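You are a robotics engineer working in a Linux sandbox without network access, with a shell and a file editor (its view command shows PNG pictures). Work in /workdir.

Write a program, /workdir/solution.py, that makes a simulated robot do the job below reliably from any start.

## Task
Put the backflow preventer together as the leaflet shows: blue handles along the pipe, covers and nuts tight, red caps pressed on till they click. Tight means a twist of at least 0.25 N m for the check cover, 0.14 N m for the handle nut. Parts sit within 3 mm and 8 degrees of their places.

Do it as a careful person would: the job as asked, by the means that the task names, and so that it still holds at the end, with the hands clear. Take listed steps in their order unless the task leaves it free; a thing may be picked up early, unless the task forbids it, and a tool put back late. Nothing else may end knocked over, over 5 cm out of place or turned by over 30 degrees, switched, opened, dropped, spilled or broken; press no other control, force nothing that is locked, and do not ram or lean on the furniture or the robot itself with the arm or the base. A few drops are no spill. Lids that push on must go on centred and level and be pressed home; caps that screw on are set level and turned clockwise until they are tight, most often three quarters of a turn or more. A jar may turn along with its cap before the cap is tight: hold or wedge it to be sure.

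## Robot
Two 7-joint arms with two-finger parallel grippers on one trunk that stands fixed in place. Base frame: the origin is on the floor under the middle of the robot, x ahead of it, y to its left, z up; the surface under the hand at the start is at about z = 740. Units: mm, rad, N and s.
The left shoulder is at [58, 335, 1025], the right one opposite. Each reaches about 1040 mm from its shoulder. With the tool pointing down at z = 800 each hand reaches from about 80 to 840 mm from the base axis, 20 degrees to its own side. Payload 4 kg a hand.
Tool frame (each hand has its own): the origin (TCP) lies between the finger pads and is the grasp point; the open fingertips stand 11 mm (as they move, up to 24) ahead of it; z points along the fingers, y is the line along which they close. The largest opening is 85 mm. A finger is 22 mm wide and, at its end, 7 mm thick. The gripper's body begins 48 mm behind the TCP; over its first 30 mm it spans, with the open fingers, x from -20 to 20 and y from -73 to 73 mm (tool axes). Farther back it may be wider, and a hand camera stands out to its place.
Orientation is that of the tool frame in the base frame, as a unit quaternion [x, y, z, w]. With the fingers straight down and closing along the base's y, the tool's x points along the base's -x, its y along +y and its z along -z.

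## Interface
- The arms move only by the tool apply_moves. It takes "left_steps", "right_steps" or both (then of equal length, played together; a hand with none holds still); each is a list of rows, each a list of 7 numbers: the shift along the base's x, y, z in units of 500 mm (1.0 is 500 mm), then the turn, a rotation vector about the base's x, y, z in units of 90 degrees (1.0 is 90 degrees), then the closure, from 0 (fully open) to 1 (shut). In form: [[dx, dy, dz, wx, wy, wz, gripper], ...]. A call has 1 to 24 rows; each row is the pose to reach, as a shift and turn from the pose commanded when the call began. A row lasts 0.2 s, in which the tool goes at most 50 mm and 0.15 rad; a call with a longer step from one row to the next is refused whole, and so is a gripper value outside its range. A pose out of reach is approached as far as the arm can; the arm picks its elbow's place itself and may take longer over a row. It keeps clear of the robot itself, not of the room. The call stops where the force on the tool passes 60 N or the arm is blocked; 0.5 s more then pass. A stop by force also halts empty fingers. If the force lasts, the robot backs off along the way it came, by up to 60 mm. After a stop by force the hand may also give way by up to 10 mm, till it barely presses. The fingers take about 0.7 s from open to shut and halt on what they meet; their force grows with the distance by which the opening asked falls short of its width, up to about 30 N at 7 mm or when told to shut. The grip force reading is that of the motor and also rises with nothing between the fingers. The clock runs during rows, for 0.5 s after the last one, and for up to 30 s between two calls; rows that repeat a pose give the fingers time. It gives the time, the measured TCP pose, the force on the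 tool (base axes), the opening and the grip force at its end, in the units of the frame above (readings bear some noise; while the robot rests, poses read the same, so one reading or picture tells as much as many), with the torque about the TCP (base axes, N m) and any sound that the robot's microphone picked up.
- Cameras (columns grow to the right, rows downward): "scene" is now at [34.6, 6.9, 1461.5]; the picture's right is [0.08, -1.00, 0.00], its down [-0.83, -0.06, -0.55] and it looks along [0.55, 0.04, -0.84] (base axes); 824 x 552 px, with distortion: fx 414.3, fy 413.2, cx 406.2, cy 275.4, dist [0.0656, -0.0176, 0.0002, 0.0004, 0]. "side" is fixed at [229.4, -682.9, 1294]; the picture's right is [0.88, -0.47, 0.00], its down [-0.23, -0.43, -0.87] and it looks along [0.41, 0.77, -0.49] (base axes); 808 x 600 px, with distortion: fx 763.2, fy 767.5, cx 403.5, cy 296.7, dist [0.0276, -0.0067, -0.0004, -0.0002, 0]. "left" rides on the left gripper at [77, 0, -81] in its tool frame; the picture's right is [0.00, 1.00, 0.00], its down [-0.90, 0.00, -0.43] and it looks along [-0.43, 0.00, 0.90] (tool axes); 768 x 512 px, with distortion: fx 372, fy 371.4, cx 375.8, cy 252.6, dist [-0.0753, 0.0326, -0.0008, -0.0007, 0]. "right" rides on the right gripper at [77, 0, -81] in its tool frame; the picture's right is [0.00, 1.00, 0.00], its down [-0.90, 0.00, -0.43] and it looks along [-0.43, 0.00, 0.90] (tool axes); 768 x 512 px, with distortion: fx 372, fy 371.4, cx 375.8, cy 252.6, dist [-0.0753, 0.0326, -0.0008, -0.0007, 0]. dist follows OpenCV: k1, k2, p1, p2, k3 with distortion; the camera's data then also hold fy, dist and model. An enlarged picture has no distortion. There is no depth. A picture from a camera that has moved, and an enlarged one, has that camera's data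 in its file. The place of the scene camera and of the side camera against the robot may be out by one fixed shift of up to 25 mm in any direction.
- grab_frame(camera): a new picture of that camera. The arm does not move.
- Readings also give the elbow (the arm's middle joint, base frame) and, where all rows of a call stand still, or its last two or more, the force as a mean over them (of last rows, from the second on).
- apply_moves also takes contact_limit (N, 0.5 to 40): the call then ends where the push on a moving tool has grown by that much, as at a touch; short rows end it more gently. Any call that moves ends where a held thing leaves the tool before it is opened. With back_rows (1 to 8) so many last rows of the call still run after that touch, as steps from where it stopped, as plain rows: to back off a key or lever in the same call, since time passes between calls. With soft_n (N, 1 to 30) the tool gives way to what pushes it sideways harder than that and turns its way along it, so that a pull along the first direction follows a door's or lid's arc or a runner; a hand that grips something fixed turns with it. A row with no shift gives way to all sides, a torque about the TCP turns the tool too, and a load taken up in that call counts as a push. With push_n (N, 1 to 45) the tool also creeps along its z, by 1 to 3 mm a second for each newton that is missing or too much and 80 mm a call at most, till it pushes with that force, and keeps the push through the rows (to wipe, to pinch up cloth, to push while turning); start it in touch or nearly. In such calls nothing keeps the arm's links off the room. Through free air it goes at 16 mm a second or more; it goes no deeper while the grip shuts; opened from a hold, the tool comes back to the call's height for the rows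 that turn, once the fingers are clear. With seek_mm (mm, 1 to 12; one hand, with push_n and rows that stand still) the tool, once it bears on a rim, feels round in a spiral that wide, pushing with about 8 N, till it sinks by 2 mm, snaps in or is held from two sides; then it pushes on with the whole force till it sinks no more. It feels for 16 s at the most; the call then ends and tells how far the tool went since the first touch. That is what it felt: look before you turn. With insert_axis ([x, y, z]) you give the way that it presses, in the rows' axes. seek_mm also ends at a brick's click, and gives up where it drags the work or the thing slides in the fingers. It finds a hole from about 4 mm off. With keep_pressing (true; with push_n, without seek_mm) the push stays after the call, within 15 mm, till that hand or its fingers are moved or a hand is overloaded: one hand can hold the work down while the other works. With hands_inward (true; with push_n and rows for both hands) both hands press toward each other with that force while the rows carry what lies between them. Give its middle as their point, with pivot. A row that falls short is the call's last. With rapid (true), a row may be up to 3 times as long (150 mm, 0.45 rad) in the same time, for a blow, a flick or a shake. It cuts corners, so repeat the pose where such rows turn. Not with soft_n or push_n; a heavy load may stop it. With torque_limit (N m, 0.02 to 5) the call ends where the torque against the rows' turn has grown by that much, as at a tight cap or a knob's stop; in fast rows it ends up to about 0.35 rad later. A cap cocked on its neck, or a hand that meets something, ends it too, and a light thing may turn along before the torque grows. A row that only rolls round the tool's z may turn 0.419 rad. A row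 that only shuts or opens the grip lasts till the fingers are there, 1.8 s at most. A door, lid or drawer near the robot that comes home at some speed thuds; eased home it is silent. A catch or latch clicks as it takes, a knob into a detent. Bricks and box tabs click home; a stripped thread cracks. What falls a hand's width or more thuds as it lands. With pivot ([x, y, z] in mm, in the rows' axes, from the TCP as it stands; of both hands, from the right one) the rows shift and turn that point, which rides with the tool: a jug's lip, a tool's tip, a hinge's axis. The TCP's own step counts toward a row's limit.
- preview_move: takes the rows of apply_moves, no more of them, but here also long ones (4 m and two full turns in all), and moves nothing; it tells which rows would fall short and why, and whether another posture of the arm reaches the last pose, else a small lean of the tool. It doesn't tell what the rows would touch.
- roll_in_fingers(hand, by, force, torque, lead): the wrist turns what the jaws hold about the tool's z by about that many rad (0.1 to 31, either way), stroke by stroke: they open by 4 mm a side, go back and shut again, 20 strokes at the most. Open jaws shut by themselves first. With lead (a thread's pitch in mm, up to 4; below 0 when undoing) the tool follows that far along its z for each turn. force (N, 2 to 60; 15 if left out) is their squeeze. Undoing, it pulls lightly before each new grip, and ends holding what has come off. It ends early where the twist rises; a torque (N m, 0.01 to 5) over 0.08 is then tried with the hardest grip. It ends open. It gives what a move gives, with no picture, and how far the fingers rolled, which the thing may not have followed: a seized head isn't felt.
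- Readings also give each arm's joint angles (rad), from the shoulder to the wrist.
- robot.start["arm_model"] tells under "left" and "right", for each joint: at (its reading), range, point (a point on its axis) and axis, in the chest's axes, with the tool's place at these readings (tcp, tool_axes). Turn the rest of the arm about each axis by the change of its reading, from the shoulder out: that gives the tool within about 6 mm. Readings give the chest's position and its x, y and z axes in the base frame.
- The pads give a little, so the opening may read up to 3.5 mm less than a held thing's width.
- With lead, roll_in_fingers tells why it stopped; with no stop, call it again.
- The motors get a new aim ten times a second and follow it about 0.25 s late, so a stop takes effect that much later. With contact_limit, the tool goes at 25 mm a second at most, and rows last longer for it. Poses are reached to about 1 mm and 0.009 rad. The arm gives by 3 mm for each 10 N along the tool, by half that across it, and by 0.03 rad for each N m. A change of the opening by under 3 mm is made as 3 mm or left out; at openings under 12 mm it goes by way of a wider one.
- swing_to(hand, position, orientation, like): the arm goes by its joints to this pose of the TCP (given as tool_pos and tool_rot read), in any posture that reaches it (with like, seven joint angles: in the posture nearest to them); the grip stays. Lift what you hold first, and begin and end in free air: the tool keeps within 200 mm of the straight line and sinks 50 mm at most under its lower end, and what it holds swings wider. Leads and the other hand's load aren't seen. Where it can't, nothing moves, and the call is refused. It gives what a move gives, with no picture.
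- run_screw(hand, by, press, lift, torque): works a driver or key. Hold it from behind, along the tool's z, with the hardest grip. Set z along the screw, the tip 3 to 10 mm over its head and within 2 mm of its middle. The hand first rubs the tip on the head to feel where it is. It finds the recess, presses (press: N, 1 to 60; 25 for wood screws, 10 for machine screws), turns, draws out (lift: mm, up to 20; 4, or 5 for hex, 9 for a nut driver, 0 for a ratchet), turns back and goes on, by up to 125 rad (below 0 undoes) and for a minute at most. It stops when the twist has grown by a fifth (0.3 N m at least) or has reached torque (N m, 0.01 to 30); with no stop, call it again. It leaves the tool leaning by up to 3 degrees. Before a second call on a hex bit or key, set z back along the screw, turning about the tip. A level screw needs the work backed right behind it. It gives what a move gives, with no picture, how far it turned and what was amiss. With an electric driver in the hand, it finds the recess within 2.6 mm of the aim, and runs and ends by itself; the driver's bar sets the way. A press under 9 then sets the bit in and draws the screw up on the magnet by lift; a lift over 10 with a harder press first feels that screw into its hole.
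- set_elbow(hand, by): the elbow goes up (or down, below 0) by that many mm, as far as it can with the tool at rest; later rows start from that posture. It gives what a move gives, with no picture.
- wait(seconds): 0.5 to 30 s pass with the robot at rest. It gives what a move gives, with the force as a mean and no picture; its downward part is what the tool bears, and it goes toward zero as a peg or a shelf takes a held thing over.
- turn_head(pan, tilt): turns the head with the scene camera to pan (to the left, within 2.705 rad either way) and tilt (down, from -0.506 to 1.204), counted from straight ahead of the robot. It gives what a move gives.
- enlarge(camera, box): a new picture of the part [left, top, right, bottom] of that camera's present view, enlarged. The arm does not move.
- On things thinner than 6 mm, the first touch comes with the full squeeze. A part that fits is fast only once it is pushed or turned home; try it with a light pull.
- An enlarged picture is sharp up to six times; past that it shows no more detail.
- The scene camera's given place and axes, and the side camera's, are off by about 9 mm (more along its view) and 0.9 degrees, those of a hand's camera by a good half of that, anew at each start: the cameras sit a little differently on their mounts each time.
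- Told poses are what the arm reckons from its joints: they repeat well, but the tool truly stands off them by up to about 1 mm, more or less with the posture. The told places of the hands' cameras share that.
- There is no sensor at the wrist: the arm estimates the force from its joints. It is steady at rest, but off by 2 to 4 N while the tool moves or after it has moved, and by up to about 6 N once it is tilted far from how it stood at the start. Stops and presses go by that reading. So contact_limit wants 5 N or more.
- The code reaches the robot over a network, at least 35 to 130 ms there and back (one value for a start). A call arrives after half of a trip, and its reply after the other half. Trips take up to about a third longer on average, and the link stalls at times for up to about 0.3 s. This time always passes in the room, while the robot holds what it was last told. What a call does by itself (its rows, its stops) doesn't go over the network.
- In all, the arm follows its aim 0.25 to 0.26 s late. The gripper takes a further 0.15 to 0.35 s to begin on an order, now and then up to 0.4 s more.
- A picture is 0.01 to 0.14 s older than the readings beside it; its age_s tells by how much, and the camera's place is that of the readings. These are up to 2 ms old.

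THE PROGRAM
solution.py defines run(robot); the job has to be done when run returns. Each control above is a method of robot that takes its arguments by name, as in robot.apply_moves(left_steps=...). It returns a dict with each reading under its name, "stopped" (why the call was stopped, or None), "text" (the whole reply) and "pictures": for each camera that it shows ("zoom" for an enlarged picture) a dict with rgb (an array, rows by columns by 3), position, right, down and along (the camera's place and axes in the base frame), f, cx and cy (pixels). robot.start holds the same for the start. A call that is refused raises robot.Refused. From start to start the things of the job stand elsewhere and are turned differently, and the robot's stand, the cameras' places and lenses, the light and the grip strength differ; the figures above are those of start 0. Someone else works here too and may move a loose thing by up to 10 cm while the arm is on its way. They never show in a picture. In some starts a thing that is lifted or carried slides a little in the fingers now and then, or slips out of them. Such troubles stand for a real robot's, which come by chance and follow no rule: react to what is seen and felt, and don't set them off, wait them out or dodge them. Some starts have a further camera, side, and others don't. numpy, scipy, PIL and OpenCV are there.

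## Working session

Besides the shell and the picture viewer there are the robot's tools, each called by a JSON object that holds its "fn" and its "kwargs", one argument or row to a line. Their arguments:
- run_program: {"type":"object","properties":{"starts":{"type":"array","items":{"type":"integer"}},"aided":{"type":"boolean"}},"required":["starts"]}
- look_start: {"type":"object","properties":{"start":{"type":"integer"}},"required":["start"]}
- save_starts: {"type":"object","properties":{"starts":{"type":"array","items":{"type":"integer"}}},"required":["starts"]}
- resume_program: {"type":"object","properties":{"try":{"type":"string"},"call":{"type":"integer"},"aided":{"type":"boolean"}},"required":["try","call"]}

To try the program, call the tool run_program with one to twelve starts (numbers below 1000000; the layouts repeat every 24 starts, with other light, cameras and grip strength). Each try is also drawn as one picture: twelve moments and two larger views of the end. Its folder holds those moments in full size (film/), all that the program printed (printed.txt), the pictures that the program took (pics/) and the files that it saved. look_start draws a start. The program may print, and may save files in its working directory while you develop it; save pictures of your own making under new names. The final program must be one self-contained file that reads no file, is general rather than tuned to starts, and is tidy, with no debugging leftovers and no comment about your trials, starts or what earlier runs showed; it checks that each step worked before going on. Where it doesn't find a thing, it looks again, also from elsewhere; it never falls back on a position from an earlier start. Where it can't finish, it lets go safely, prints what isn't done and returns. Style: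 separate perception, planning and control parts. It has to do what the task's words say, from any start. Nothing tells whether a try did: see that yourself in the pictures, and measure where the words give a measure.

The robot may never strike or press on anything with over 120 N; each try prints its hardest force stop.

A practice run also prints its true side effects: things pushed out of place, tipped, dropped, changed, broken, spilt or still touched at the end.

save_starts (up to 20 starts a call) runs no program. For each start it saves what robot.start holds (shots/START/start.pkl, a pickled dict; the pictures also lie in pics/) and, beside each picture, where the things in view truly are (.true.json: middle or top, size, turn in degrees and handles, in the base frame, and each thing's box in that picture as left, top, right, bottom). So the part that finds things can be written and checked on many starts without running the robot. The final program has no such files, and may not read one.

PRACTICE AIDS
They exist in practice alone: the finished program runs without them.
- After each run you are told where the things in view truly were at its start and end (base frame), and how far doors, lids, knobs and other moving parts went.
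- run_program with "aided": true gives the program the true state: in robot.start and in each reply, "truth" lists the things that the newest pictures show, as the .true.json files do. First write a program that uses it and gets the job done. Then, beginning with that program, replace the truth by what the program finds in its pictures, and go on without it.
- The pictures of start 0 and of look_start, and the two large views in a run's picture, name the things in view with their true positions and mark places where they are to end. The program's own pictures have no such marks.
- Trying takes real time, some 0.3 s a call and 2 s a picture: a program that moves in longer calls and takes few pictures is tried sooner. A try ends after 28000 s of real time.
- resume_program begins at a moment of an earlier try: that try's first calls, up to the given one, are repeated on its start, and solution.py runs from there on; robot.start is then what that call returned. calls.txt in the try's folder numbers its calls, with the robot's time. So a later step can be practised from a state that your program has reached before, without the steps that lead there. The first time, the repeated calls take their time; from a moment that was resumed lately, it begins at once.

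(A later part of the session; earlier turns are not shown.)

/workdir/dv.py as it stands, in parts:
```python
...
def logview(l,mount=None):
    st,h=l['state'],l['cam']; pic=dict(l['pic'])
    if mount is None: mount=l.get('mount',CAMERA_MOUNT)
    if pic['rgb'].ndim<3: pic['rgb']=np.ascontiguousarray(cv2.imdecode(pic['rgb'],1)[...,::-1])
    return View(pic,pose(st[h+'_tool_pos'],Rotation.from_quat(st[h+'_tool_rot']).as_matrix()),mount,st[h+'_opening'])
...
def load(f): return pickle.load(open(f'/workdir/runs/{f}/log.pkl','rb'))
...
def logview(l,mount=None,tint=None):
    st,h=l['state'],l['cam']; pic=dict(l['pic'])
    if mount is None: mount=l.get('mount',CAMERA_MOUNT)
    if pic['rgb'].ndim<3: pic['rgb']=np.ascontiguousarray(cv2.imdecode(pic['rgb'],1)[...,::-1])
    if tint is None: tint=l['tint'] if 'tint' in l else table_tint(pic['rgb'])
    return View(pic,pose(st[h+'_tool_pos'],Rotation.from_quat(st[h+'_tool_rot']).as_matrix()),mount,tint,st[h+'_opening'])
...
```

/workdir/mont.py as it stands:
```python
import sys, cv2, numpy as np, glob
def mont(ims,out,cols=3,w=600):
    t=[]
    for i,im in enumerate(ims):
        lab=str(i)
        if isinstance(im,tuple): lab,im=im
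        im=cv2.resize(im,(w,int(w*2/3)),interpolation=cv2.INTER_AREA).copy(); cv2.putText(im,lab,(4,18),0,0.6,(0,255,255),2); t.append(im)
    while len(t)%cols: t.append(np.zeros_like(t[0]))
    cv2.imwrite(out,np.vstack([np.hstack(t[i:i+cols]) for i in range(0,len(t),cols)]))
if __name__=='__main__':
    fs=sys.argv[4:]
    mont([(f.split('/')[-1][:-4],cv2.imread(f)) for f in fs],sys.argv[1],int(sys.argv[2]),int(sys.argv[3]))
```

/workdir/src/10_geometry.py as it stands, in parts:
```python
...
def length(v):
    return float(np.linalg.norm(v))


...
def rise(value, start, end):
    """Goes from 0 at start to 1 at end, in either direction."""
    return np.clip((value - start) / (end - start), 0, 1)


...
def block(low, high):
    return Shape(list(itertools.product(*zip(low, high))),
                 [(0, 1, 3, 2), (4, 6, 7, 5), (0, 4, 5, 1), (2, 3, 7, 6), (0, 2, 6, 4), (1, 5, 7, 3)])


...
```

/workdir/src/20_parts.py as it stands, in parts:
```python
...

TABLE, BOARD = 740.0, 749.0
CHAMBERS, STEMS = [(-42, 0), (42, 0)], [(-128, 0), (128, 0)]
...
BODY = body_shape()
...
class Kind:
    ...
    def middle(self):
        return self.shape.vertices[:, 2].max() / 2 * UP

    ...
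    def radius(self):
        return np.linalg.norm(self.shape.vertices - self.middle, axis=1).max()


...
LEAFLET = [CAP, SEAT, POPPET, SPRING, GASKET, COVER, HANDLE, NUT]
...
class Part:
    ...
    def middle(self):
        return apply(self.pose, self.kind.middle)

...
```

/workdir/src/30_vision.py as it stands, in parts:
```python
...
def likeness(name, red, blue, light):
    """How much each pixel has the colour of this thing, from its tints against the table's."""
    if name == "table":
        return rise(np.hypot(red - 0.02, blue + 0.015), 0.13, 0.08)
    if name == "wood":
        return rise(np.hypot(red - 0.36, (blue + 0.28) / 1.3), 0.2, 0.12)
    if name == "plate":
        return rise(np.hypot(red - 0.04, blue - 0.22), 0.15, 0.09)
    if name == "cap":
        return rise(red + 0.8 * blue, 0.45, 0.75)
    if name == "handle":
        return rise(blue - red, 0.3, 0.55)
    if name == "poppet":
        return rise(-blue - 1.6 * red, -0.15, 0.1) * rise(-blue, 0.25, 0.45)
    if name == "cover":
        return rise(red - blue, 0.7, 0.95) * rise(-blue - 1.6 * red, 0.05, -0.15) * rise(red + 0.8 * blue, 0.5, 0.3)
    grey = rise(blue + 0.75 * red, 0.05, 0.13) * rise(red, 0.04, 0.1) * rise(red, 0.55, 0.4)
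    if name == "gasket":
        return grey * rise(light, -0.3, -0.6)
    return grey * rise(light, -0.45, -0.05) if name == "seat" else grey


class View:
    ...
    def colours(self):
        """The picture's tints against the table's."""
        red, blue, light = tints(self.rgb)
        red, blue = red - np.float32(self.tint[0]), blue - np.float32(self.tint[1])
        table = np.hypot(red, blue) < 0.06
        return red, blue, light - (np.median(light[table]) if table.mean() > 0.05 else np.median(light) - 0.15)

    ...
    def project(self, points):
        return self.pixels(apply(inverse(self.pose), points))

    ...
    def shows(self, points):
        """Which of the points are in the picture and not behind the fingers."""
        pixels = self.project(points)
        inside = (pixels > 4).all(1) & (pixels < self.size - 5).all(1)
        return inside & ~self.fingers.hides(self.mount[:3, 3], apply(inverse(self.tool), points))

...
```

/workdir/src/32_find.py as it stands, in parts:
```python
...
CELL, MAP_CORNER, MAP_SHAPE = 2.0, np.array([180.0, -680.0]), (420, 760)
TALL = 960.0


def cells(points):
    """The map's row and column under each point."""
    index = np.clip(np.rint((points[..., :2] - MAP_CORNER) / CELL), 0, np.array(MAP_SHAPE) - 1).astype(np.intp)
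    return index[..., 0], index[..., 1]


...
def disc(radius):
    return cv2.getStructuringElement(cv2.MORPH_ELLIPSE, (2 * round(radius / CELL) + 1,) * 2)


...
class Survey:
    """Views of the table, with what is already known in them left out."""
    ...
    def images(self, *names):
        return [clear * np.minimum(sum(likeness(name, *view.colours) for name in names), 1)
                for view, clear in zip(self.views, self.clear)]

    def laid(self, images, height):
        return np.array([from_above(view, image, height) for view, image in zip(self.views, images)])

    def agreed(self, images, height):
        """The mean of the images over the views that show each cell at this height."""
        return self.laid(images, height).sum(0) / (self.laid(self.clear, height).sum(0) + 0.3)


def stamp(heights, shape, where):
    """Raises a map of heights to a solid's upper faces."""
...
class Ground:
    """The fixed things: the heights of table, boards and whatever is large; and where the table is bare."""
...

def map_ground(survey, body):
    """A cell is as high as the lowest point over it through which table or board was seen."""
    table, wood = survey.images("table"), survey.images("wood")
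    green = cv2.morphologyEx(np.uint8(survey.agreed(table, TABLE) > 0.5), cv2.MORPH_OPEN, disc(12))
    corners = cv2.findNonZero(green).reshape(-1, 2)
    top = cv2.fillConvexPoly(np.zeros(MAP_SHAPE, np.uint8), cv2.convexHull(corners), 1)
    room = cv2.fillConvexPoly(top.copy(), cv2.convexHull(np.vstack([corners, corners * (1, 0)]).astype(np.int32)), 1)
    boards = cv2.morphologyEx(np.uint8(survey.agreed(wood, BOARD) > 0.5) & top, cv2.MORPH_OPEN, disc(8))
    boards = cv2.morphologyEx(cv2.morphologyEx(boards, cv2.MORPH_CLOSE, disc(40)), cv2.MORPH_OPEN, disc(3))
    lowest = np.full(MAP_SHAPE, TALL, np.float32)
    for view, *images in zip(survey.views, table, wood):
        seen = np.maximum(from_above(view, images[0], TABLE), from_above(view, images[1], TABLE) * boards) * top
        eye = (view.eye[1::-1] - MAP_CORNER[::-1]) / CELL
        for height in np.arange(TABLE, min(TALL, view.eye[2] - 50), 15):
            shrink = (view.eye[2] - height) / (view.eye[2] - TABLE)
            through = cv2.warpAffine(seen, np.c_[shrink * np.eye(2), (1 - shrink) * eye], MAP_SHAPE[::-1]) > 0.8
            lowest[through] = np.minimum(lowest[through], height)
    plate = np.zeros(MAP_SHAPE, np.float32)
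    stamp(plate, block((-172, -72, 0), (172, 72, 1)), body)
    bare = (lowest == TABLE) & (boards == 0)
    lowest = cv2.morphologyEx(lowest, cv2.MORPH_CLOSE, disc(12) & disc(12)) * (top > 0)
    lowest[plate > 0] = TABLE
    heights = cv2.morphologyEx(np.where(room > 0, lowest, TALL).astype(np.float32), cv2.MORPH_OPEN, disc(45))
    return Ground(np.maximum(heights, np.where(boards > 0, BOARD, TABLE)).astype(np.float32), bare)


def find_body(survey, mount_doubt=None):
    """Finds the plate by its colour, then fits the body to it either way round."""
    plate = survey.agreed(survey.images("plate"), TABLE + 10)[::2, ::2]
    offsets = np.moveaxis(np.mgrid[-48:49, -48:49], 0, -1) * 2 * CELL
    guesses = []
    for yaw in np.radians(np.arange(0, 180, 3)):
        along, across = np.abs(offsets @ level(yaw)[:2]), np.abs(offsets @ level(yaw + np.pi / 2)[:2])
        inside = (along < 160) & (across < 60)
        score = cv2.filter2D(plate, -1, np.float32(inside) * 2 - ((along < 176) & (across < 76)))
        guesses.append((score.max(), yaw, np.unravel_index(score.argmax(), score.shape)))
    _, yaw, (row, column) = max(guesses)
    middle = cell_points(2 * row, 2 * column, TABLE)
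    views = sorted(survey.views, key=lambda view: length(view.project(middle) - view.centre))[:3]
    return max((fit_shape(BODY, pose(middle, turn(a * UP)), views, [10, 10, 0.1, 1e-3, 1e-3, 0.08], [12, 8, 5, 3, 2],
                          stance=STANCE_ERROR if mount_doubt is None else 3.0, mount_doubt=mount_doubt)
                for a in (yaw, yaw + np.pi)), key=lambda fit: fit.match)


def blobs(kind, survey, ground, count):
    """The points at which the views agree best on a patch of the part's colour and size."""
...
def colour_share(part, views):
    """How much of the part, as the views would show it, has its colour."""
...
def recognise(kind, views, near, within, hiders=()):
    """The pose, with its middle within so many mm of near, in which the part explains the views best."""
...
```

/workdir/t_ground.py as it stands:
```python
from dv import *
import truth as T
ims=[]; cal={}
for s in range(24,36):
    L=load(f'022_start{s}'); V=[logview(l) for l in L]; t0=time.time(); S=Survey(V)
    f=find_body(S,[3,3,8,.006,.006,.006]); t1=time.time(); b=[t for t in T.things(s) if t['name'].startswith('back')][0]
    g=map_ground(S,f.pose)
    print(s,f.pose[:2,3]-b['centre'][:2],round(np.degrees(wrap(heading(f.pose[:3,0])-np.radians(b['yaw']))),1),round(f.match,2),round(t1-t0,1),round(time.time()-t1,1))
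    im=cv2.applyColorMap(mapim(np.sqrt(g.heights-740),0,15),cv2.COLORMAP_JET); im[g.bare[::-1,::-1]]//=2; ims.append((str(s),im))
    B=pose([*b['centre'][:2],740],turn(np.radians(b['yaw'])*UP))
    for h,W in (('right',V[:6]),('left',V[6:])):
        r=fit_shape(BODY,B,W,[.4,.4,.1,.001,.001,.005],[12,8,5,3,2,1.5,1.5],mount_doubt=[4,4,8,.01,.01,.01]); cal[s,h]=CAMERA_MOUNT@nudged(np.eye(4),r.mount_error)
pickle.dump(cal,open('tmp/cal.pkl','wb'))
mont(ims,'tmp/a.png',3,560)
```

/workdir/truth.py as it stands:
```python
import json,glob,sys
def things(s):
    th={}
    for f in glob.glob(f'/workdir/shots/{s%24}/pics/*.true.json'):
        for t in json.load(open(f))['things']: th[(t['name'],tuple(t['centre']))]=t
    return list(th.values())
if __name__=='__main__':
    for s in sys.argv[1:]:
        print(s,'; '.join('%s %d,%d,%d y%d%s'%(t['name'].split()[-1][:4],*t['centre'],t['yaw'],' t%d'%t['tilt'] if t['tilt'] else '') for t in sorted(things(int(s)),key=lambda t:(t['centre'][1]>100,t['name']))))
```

View /workdir/tmp/a.png

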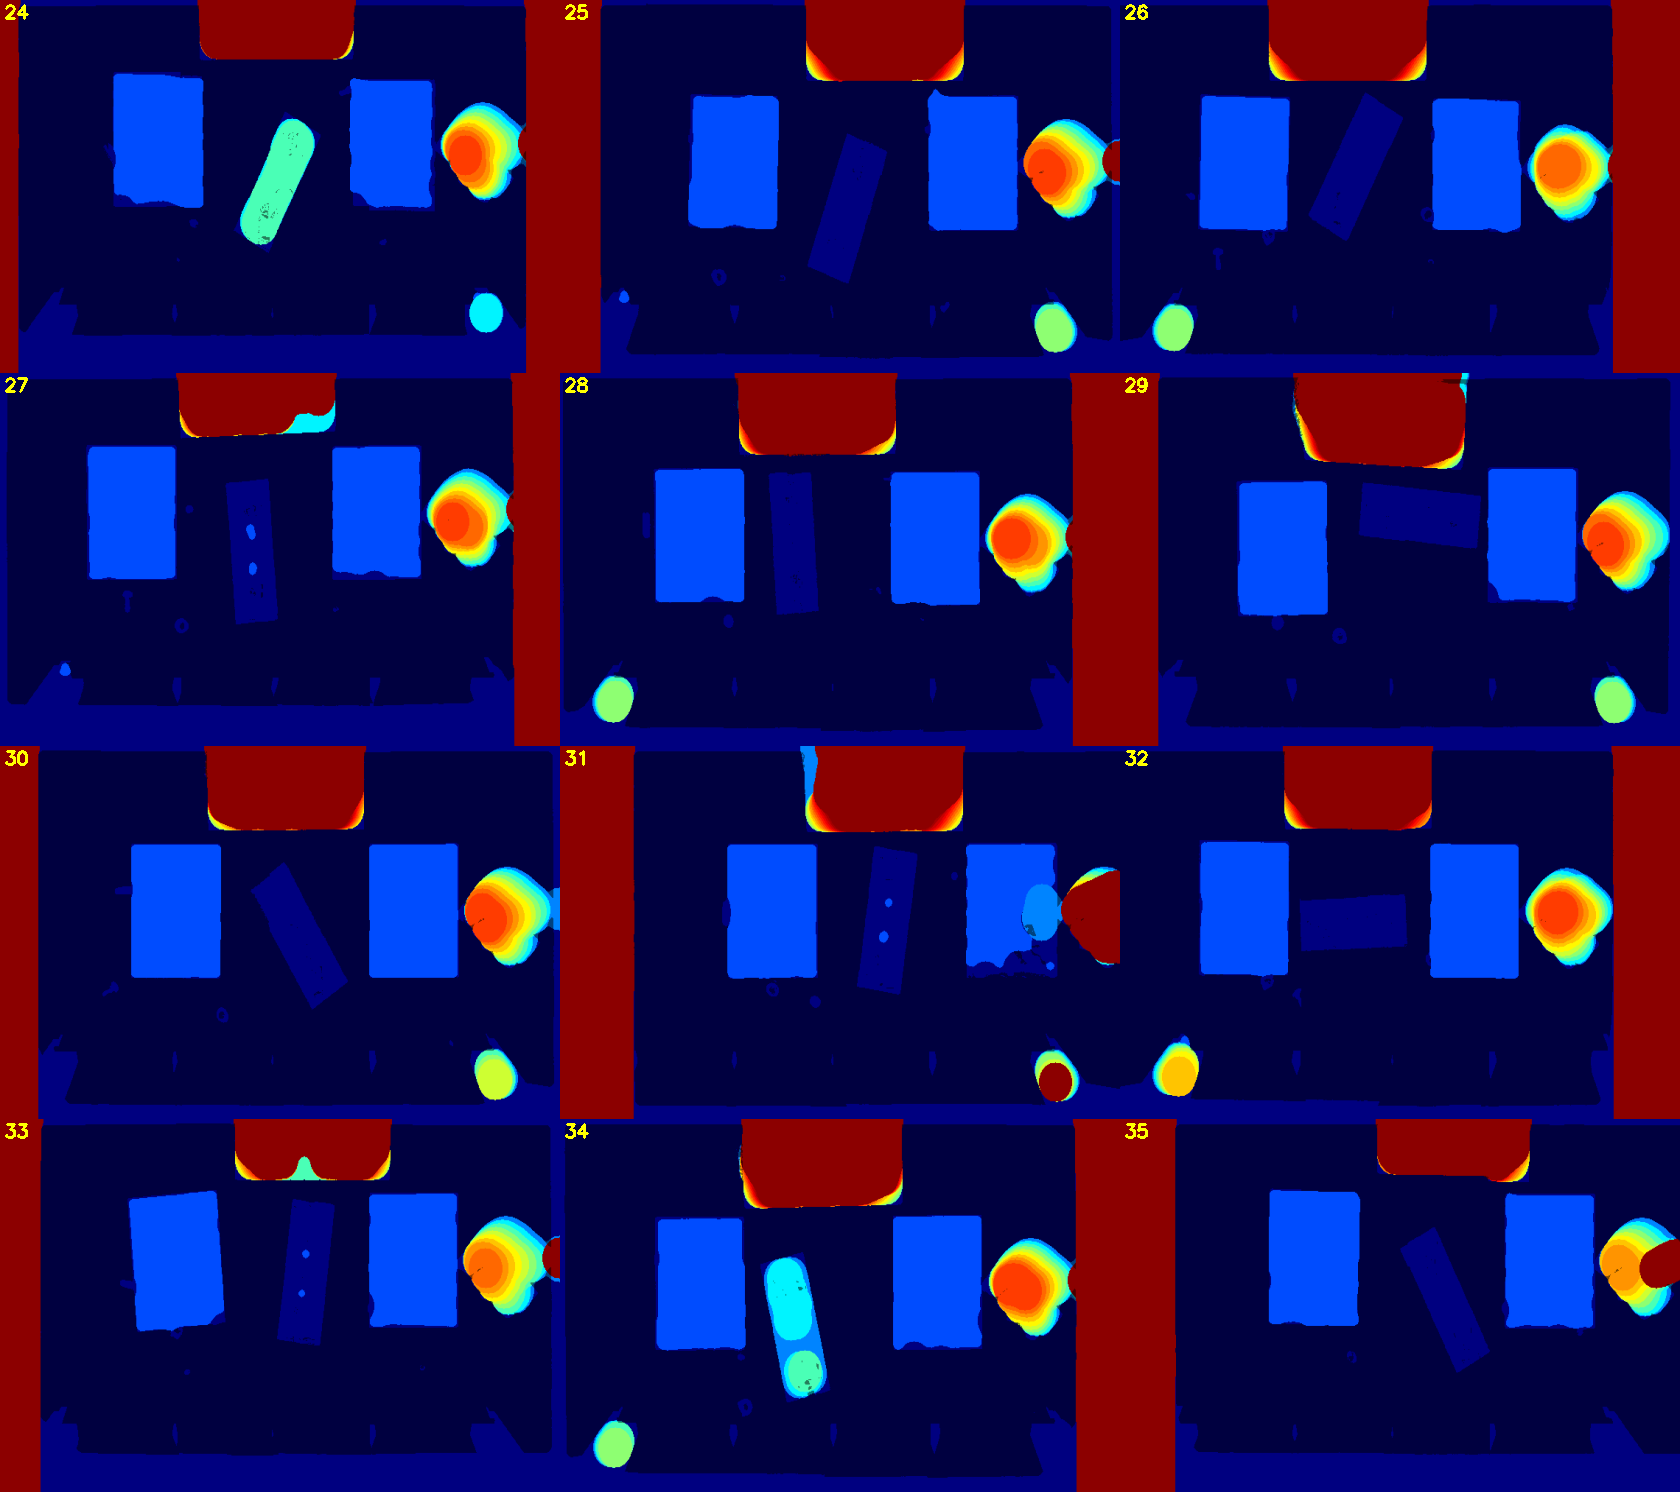

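```bash
cd /workdir && python3 - <<'E'
s=open('src/32_find.py').read()
a=s.index('def map_ground'); b=s.index('def find_body')
s=s[:a]+'''def hull(points):
    """The map of the convex hull of these (column, row) cells."""
    return cv2.fillConvexPoly(np.zeros(MAP_SHAPE, np.uint8), cv2.convexHull(np.int32(points)), 1) > 0


def opened(image, radius):
    """The map without what is narrower than a disc of this radius."""
    return cv2.morphologyEx(np.float32(image), cv2.MORPH_OPEN, disc(radius))


def map_ground(survey, body):
    """A cell is as high as the lowest point over it through which table, board or cloth was seen."""
    table, plate = survey.images("table"), np.zeros(MAP_SHAPE, np.float32)
    stamp(plate, block((-172, -72, 0), (172, 72, 1)), body)
    green = opened(survey.agreed(table, TABLE) > 0.5, 8) > 0
    corners = np.argwhere(green)[:, ::-1]
    top, room = hull(corners), hull(np.vstack([corners, corners * (1, 0)]))
    patches, _ = ndimage.label(opened((survey.agreed(survey.images("wood"), BOARD) > 0.5) & top & (plate == 0), 8))
    boards = np.zeros(MAP_SHAPE, bool)
    for patch in np.flatnonzero(np.bincount(patches.ravel()) * CELL ** 2 > 8000)[1:]:
        boards |= hull(np.argwhere(patches == patch)[:, ::-1])
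    cloth = cv2.dilate(opened(survey.agreed(survey.images("cap"), CLOTH - 30) > 0.4, 15), disc(30)) > 0
    lowest = np.float32(np.select([boards | (plate > 0) | ~top, cloth], [TABLE, CLOTH], TALL))
    bare, beside = np.zeros(MAP_SHAPE, bool), cv2.dilate(np.uint8(green), disc(30)) & top
    for view, seen in zip(survey.views, survey.laid(table, TABLE) * beside > 0.8):
        bare |= seen
        eye = (view.eye[1::-1] - MAP_CORNER[::-1]) / CELL
        for height in np.arange(TABLE, min(TALL, view.eye[2] - 50), 15):
            shrink = (view.eye[2] - height) / (view.eye[2] - TABLE)
            through = cv2.warpAffine(np.uint8(seen & green | boards), np.c_[shrink * np.eye(2), (1 - shrink) * eye],
                                     MAP_SHAPE[::-1]) > 0
            lowest[through] = np.minimum(lowest[through], height)
    lowest[bare] = TABLE
    large = np.minimum(lowest, cv2.dilate(opened(cv2.morphologyEx(lowest, cv2.MORPH_CLOSE, disc(4)), 40), disc(20)))
    return Ground(np.float32(np.select([~room, boards], [TALL, BOARD], large)), bare & ~boards)


'''+s[b:]
s=s.replace("np.float32(inside) * 2 - ((along < 176) & (across < 76)))","np.float32(inside) * 2 - ((along < 176) & (across < 76)),\n                             borderType=cv2.BORDER_CONSTANT)")
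s=s.replace("TALL = 960.0\n","")
open('src/32_find.py','w').write(s)
s=open('src/20_parts.py').read()
s=s.replace("TABLE, BOARD = 740.0, 749.0","TABLE, BOARD, CLOTH, TALL = 740.0, 749.0, 800.0, 960.0")
open('src/20_parts.py','w').write(s)
s=open('src/30_vision.py').read()
s=s.replace("return rise(np.hypot(red - 0.04, blue - 0.22), 0.15, 0.09)","return rise(np.hypot(red - 0.04, blue - 0.22), 0.15, 0.09) * rise(light, 0.1, -0.1)")
s=s.replace("return rise(np.hypot(red - 0.36, (blue + 0.28) / 1.3), 0.2, 0.12)","return rise(np.hypot(red - 0.36 + 0.15 * rise(light, 0.2, 0.6), (blue + 0.28) / 1.3), 0.2, 0.12)")
open('src/30_vision.py','w').write(s)
E
rm -f tmp/a.png; python3 t_ground.py
```

```text
24 [-1.36  1.28] 0.2 0.66 0.4 0.4
25 [ 0.77 -3.4 ] 0.1 0.63 0.4 0.4
26 [-0.47  1.96] 0.2 0.63 0.4 0.4
27 [ 0.77 -5.05] -0.1 0.68 0.4 0.4
28 [4.49 3.07] -0.1 0.69 0.4 0.4
29 [2.37 0.2 ] 0.4 0.63 0.3 0.4
30 [-1.4 -0.3] -0.1 0.64 0.4 0.4
31 [-1.55 -0.14] -0.7 0.66 0.4 0.4
32 [ 1.81 -7.2 ] -0.4 0.66 0.4 0.4
33 [-3.97 -2.08] -0.2 0.67 0.4 0.4
34 [-4.14  2.31] 0.3 0.63 0.4 0.4
35 [-3.    2.04] 0.0 0.66 0.4 0.4
```

View /workdir/tmp/a.png

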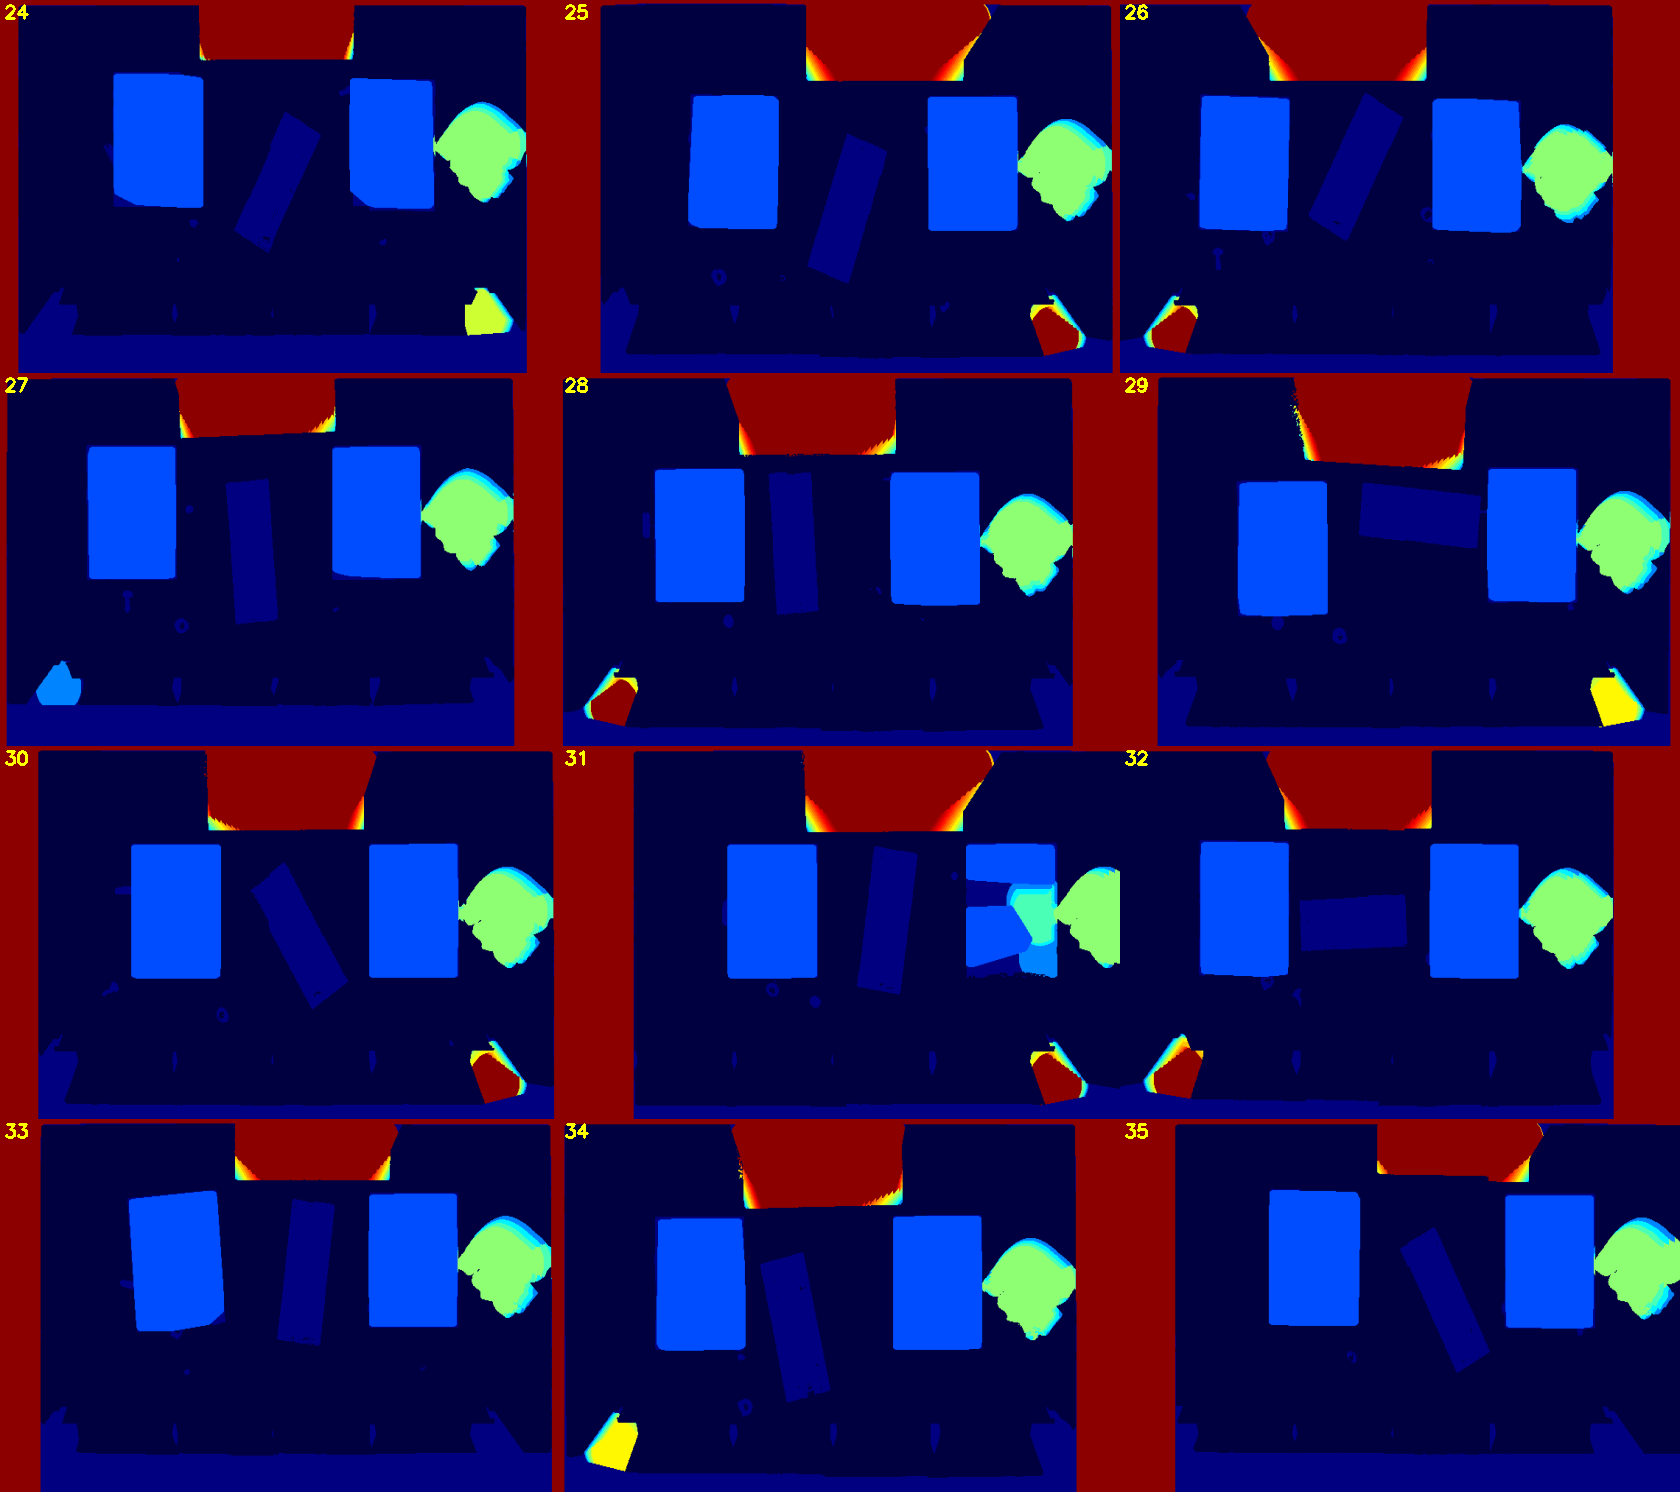

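```bash
cd /workdir && rm -f tmp/a.png; python3 - <<'E'
from dv import *
L=load('022_start31'); V=[logview(l) for l in L]
ims=[]
for v in (V[1],V[4],V[7]):
    ims+= [v.rgb[...,::-1], cv2.cvtColor(np.uint8(255*likeness('wood',*v.colours)),8), cv2.cvtColor(np.uint8(255*likeness('seat',*v.colours)),8)]
mont(ims,'tmp/a.png',3,500)
v=V[4]; p=v.project(np.array([[x,y,749.] for x in (540,580,650,720) for y in (-330,-430)])).astype(int)
for c,r in p: print(v.rgb[r,c],np.array([t[r,c] for t in v.colours]))
E
```

```text
[249 199 138] [ 0.32 -0.19  0.1 ]
[255 222 165] [ 0.24 -0.13  0.2 ]
[254 208 149] [ 0.3  -0.16  0.15]
[255 214 146] [ 0.28 -0.21  0.15]
[255 229 155] [ 0.21 -0.22  0.19]
[254 250 176] [ 0.12 -0.19  0.26]
[255 230 153] [ 0.21 -0.23  0.19]
[255 212 129] [ 0.29 -0.33  0.11]
```

View /workdir/tmp/a.png

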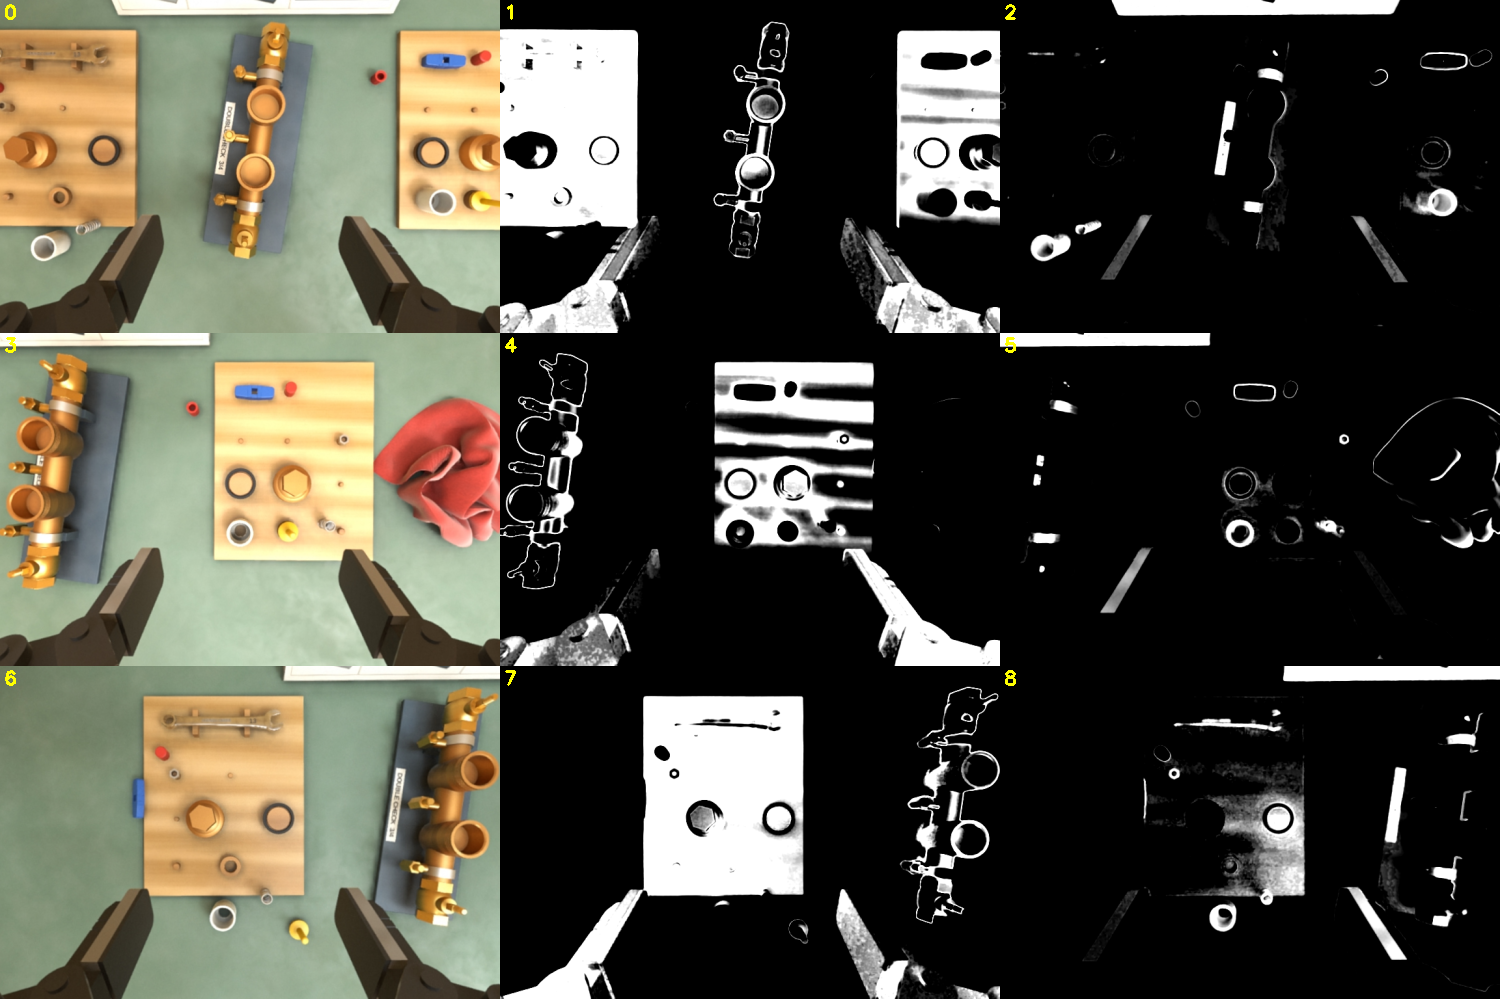

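```bash
cd /workdir && python3 - <<'E'
s=open('src/30_vision.py').read()
s=s.replace("return rise(np.hypot(red - 0.36 + 0.15 * rise(light, 0.2, 0.6), (blue + 0.28) / 1.3), 0.2, 0.12)","return rise(np.hypot(red - 0.36, (blue + 0.28) / 1.3), 0.21, 0.13)")
s=s.replace('''        """The picture's tints against the table's."""''','''        """The picture's tints against the table's. Warm colours that are overexposed get their red back."""''')
s=s.replace('''        table = np.hypot(red, blue) < 0.06
''','''        red[(self.rgb[..., 0] > 250) & (blue < -0.08) & (red < 0.3)] = 0.3
        table = np.hypot(red, blue) < 0.06
''')
open('src/30_vision.py','w').write(s)
E
cat > t_inv.py <<'E'
from dv import *
import truth as T
cal=pickle.load(open('tmp/cal.pkl','rb'))
def world(s):
    L=load(f'022_start{s}'); V=[logview(l,cal[s,l['cam']]) for l in L]
    B=find_body(Survey(V)).pose; S=Survey(V,[(BODY,B)]); return V,B,S,map_ground(S,B)
def best_views(S,p,n=4):
    ok=[v for v,c in zip(S.views,S.clear) if v.shows(p+np.array([[20,0,0],[-20,0,0],[0,20,0],[0,-20,0]])).all()]
    return sorted(ok,key=lambda v:length(v.eye-p))[:n]
if __name__=='__main__':
  for s in map(int,sys.argv[2:]):
    V,B,S,g=world(s); t0=time.time()
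    for k in LEAFLET:
        if sys.argv[1]!='all' and k.name not in sys.argv[1]: continue
        th=[t for t in T.things(s) if t['name'].endswith(k.name)]; out=[]; hit=0
        for p,sc in blobs(k,S,g,6):
            W=best_views(S,p)
            if len(W)<2: continue
            r=recognise(k,W,p,12,[(BODY,B)]); t=min(th,key=lambda t:length(r.middle-t['centre'])); d=length(r.middle-t['centre']); hit+=d<12
            out.append('%.2f/%.2f/%.2f'%(sc,r.match,colour_share(r,W))+(' [d%.1f t%d:%d]'%(d,np.degrees(r.tilt),t['tilt']) if d<12 else ' (%d,%d t%d)'%(*r.middle[:2],np.degrees(r.tilt))))
        print(s,k.name[:4],'MISS' if hit<len(th) else '',' '.join(out))
    print(round(time.time()-t0,1),'s')
E
python3 t_inv.py all 28 31 26
```

```text
28 cap  0.51/0.75/0.96 (777,-47 t90) 0.45/0.68/0.88 (760,-88 t0) 0.44/0.73/0.90 [d1.3 t0:0] 0.32/0.30/0.92 (642,-310 t106) 0.31/0.47/0.68 (653,-556 t126) 0.26/0.34/0.98 (544,-433 t59)
28 seat MISS 0.32/0.58/0.58 (839,-43 t99) 0.28/0.21/0.99 (969,-67 t57) 0.24/0.35/0.93 (940,-66 t120)
28 popp  0.26/0.84/0.95 [d1.5 t0:0] 0.24/0.66/0.97 [d0.8 t101:105] 0.02/0.48/0.76 [d5.9 t96:105] 0.02/0.35/0.66 (456,367 t45)
28 spri MISS 0.50/0.46/0.98 (550,-100 t74) 0.45/0.56/0.99 (518,423 t70) 0.41/0.55/0.92 (844,-64 t84) 0.35/0.50/0.87 (603,-534 t87) 0.33/0.50/0.87 (702,-534 t73)
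28 gask MISS 0.12/0.75/0.00 (683,-561 t55)
28 cove  0.38/0.75/0.77 [d1.4 t0:0] 0.35/0.74/0.75 [d0.6 t0:0] 0.06/0.29/0.61 (612,482 t154) 0.06/0.26/0.49 (624,465 t35) 0.05/0.23/0.52 (600,-189 t134) 0.05/0.23/0.49 (610,497 t135)
28 hand  0.27/0.83/0.86 [d1.1 t0:0] 0.27/0.81/0.99 [d5.2 t73:90] 0.07/0.53/0.85 (652,597 t73) 0.06/0.34/0.44 (698,-145 t0) 0.05/0.48/0.59 (694,603 t86) 0.03/0.34/0.43 (664,-109 t0)
28 nut MISS 0.46/0.68/0.99 (459,-145 t87) 0.46/0.63/0.98 (830,342 t82) 0.44/0.66/0.96 [d3.6 t16:0] 0.40/0.59/1.00 (836,-34 t71) 0.38/0.55/0.97 (629,-548 t52) 0.38/0.66/0.99 (830,-58 t81)
9.3 s
31 cap  0.44/0.72/0.90 (729,-227 t0) 0.43/0.72/0.85 [d0.6 t0:0] 0.43/0.75/0.84 (755,-373 t0) 0.26/0.48/0.74 (542,-662 t120) 0.26/0.36/0.99 (633,-516 t71) 0.24/0.43/0.96 (560,-649 t63)
31 seat  0.30/0.46/0.96 (840,142 t89) 0.28/0.46/0.63 (845,-231 t59) 0.22/0.58/0.69 [d0.9 t0:0] 0.21/0.67/0.62 [d0.5 t0:0]
31 popp  0.28/0.72/0.77 [d0.9 t0:0] 0.21/0.78/0.80 [d0.7 t0:0] 0.02/0.32/0.55 (448,132 t38) 0.02/0.33/0.61 (546,-352 t44)
31 spri MISS 0.47/0.45/0.95 (546,-300 t75) 0.44/0.51/0.82 (471,256 t75) 0.38/0.52/0.94 (839,153 t82) 0.37/0.51/0.96 (835,-235 t83) 0.29/0.62/0.91 [d1.9 t0:0]
31 gask MISS 
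31 cove  0.40/0.78/0.71 [d0.5 t0:0] 0.31/0.78/0.57 [d1.3 t0:0] 0.07/0.26/0.40 (620,-344 t82) 0.05/0.26/0.50 (623,275 t151) 0.05/0.22/0.42 (593,295 t119) 0.05/0.35/0.60 [d8.4 t33:0]
31 hand  0.29/0.80/0.97 [d0.6 t45:44] 0.26/0.90/0.90 [d1.6 t0:0] 0.06/0.34/0.59 (750,-297 t85) 0.06/0.41/0.53 (752,-345 t3) 0.06/0.44/0.55 (621,388 t51) 0.06/0.47/0.57 (670,388 t46)
31 nut MISS 0.46/0.62/0.98 (828,160 t82) 0.45/0.60/0.93 (503,199 t0) 0.41/0.54/0.98 (556,-425 t0) 0.41/0.59/0.99 (837,-224 t75) 0.39/0.58/0.96 (832,-243 t82) 0.37/0.44/0.70 (487,259 t58)
8.5 s
26 cap  0.47/0.67/0.90 (714,-12 t0) 0.46/0.75/0.91 [d1.4 t0:0] 0.44/0.75/0.88 (715,-217 t0) 0.31/0.38/0.74 (637,-258 t81) 0.28/0.48/0.70 (655,-509 t119) 0.27/0.29/0.86 (530,-390 t0)
26 seat  0.30/0.48/0.70 (845,27 t90) 0.28/0.70/0.82 [d1.8 t19:19] 0.27/0.62/0.68 [d3.0 t160:18] 0.26/0.49/0.98 (848,407 t90)
26 popp  0.33/0.78/0.94 [d1.3 t0:0] 0.27/0.69/0.96 [d2.5 t103:105] 0.05/0.28/0.47 (435,548 t58) 0.04/0.66/0.98 [d2.4 t99:105]
26 spri MISS 0.46/0.49/0.89 (535,15 t77) 0.40/0.46/0.87 (480,429 t73) 0.38/0.56/0.86 (848,17 t82) 0.34/0.57/0.99 (849,420 t79) 0.30/0.41/0.98 (517,-491 t56)
26 gask MISS 
26 cove  0.39/0.80/0.77 [d1.2 t0:0] 0.36/0.75/0.74 [d1.2 t0:0] 0.07/0.25/0.47 (615,479 t35) 0.07/0.24/0.50 (647,-109 t121) 0.06/0.28/0.53 (599,497 t149) 0.05/0.32/0.74 (640,-134 t0)
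26 hand  0.27/0.83/0.87 [d1.3 t0:0] 0.26/0.85/0.89 [d1.2 t0:0] 0.07/0.36/0.51 (617,596 t0) 0.06/0.39/0.45 (617,546 t0) 0.06/0.34/0.52 (752,-100 t0) 0.04/0.34/0.44 (717,-135 t0)
26 nut MISS 0.45/0.55/0.97 (573,641 t0) 0.42/0.58/1.00 (840,34 t77) 0.40/0.64/0.99 (838,421 t82) 0.38/0.69/0.98 (835,16 t82) 0.36/0.47/1.00 (532,-9 t88)
8.0 s
```

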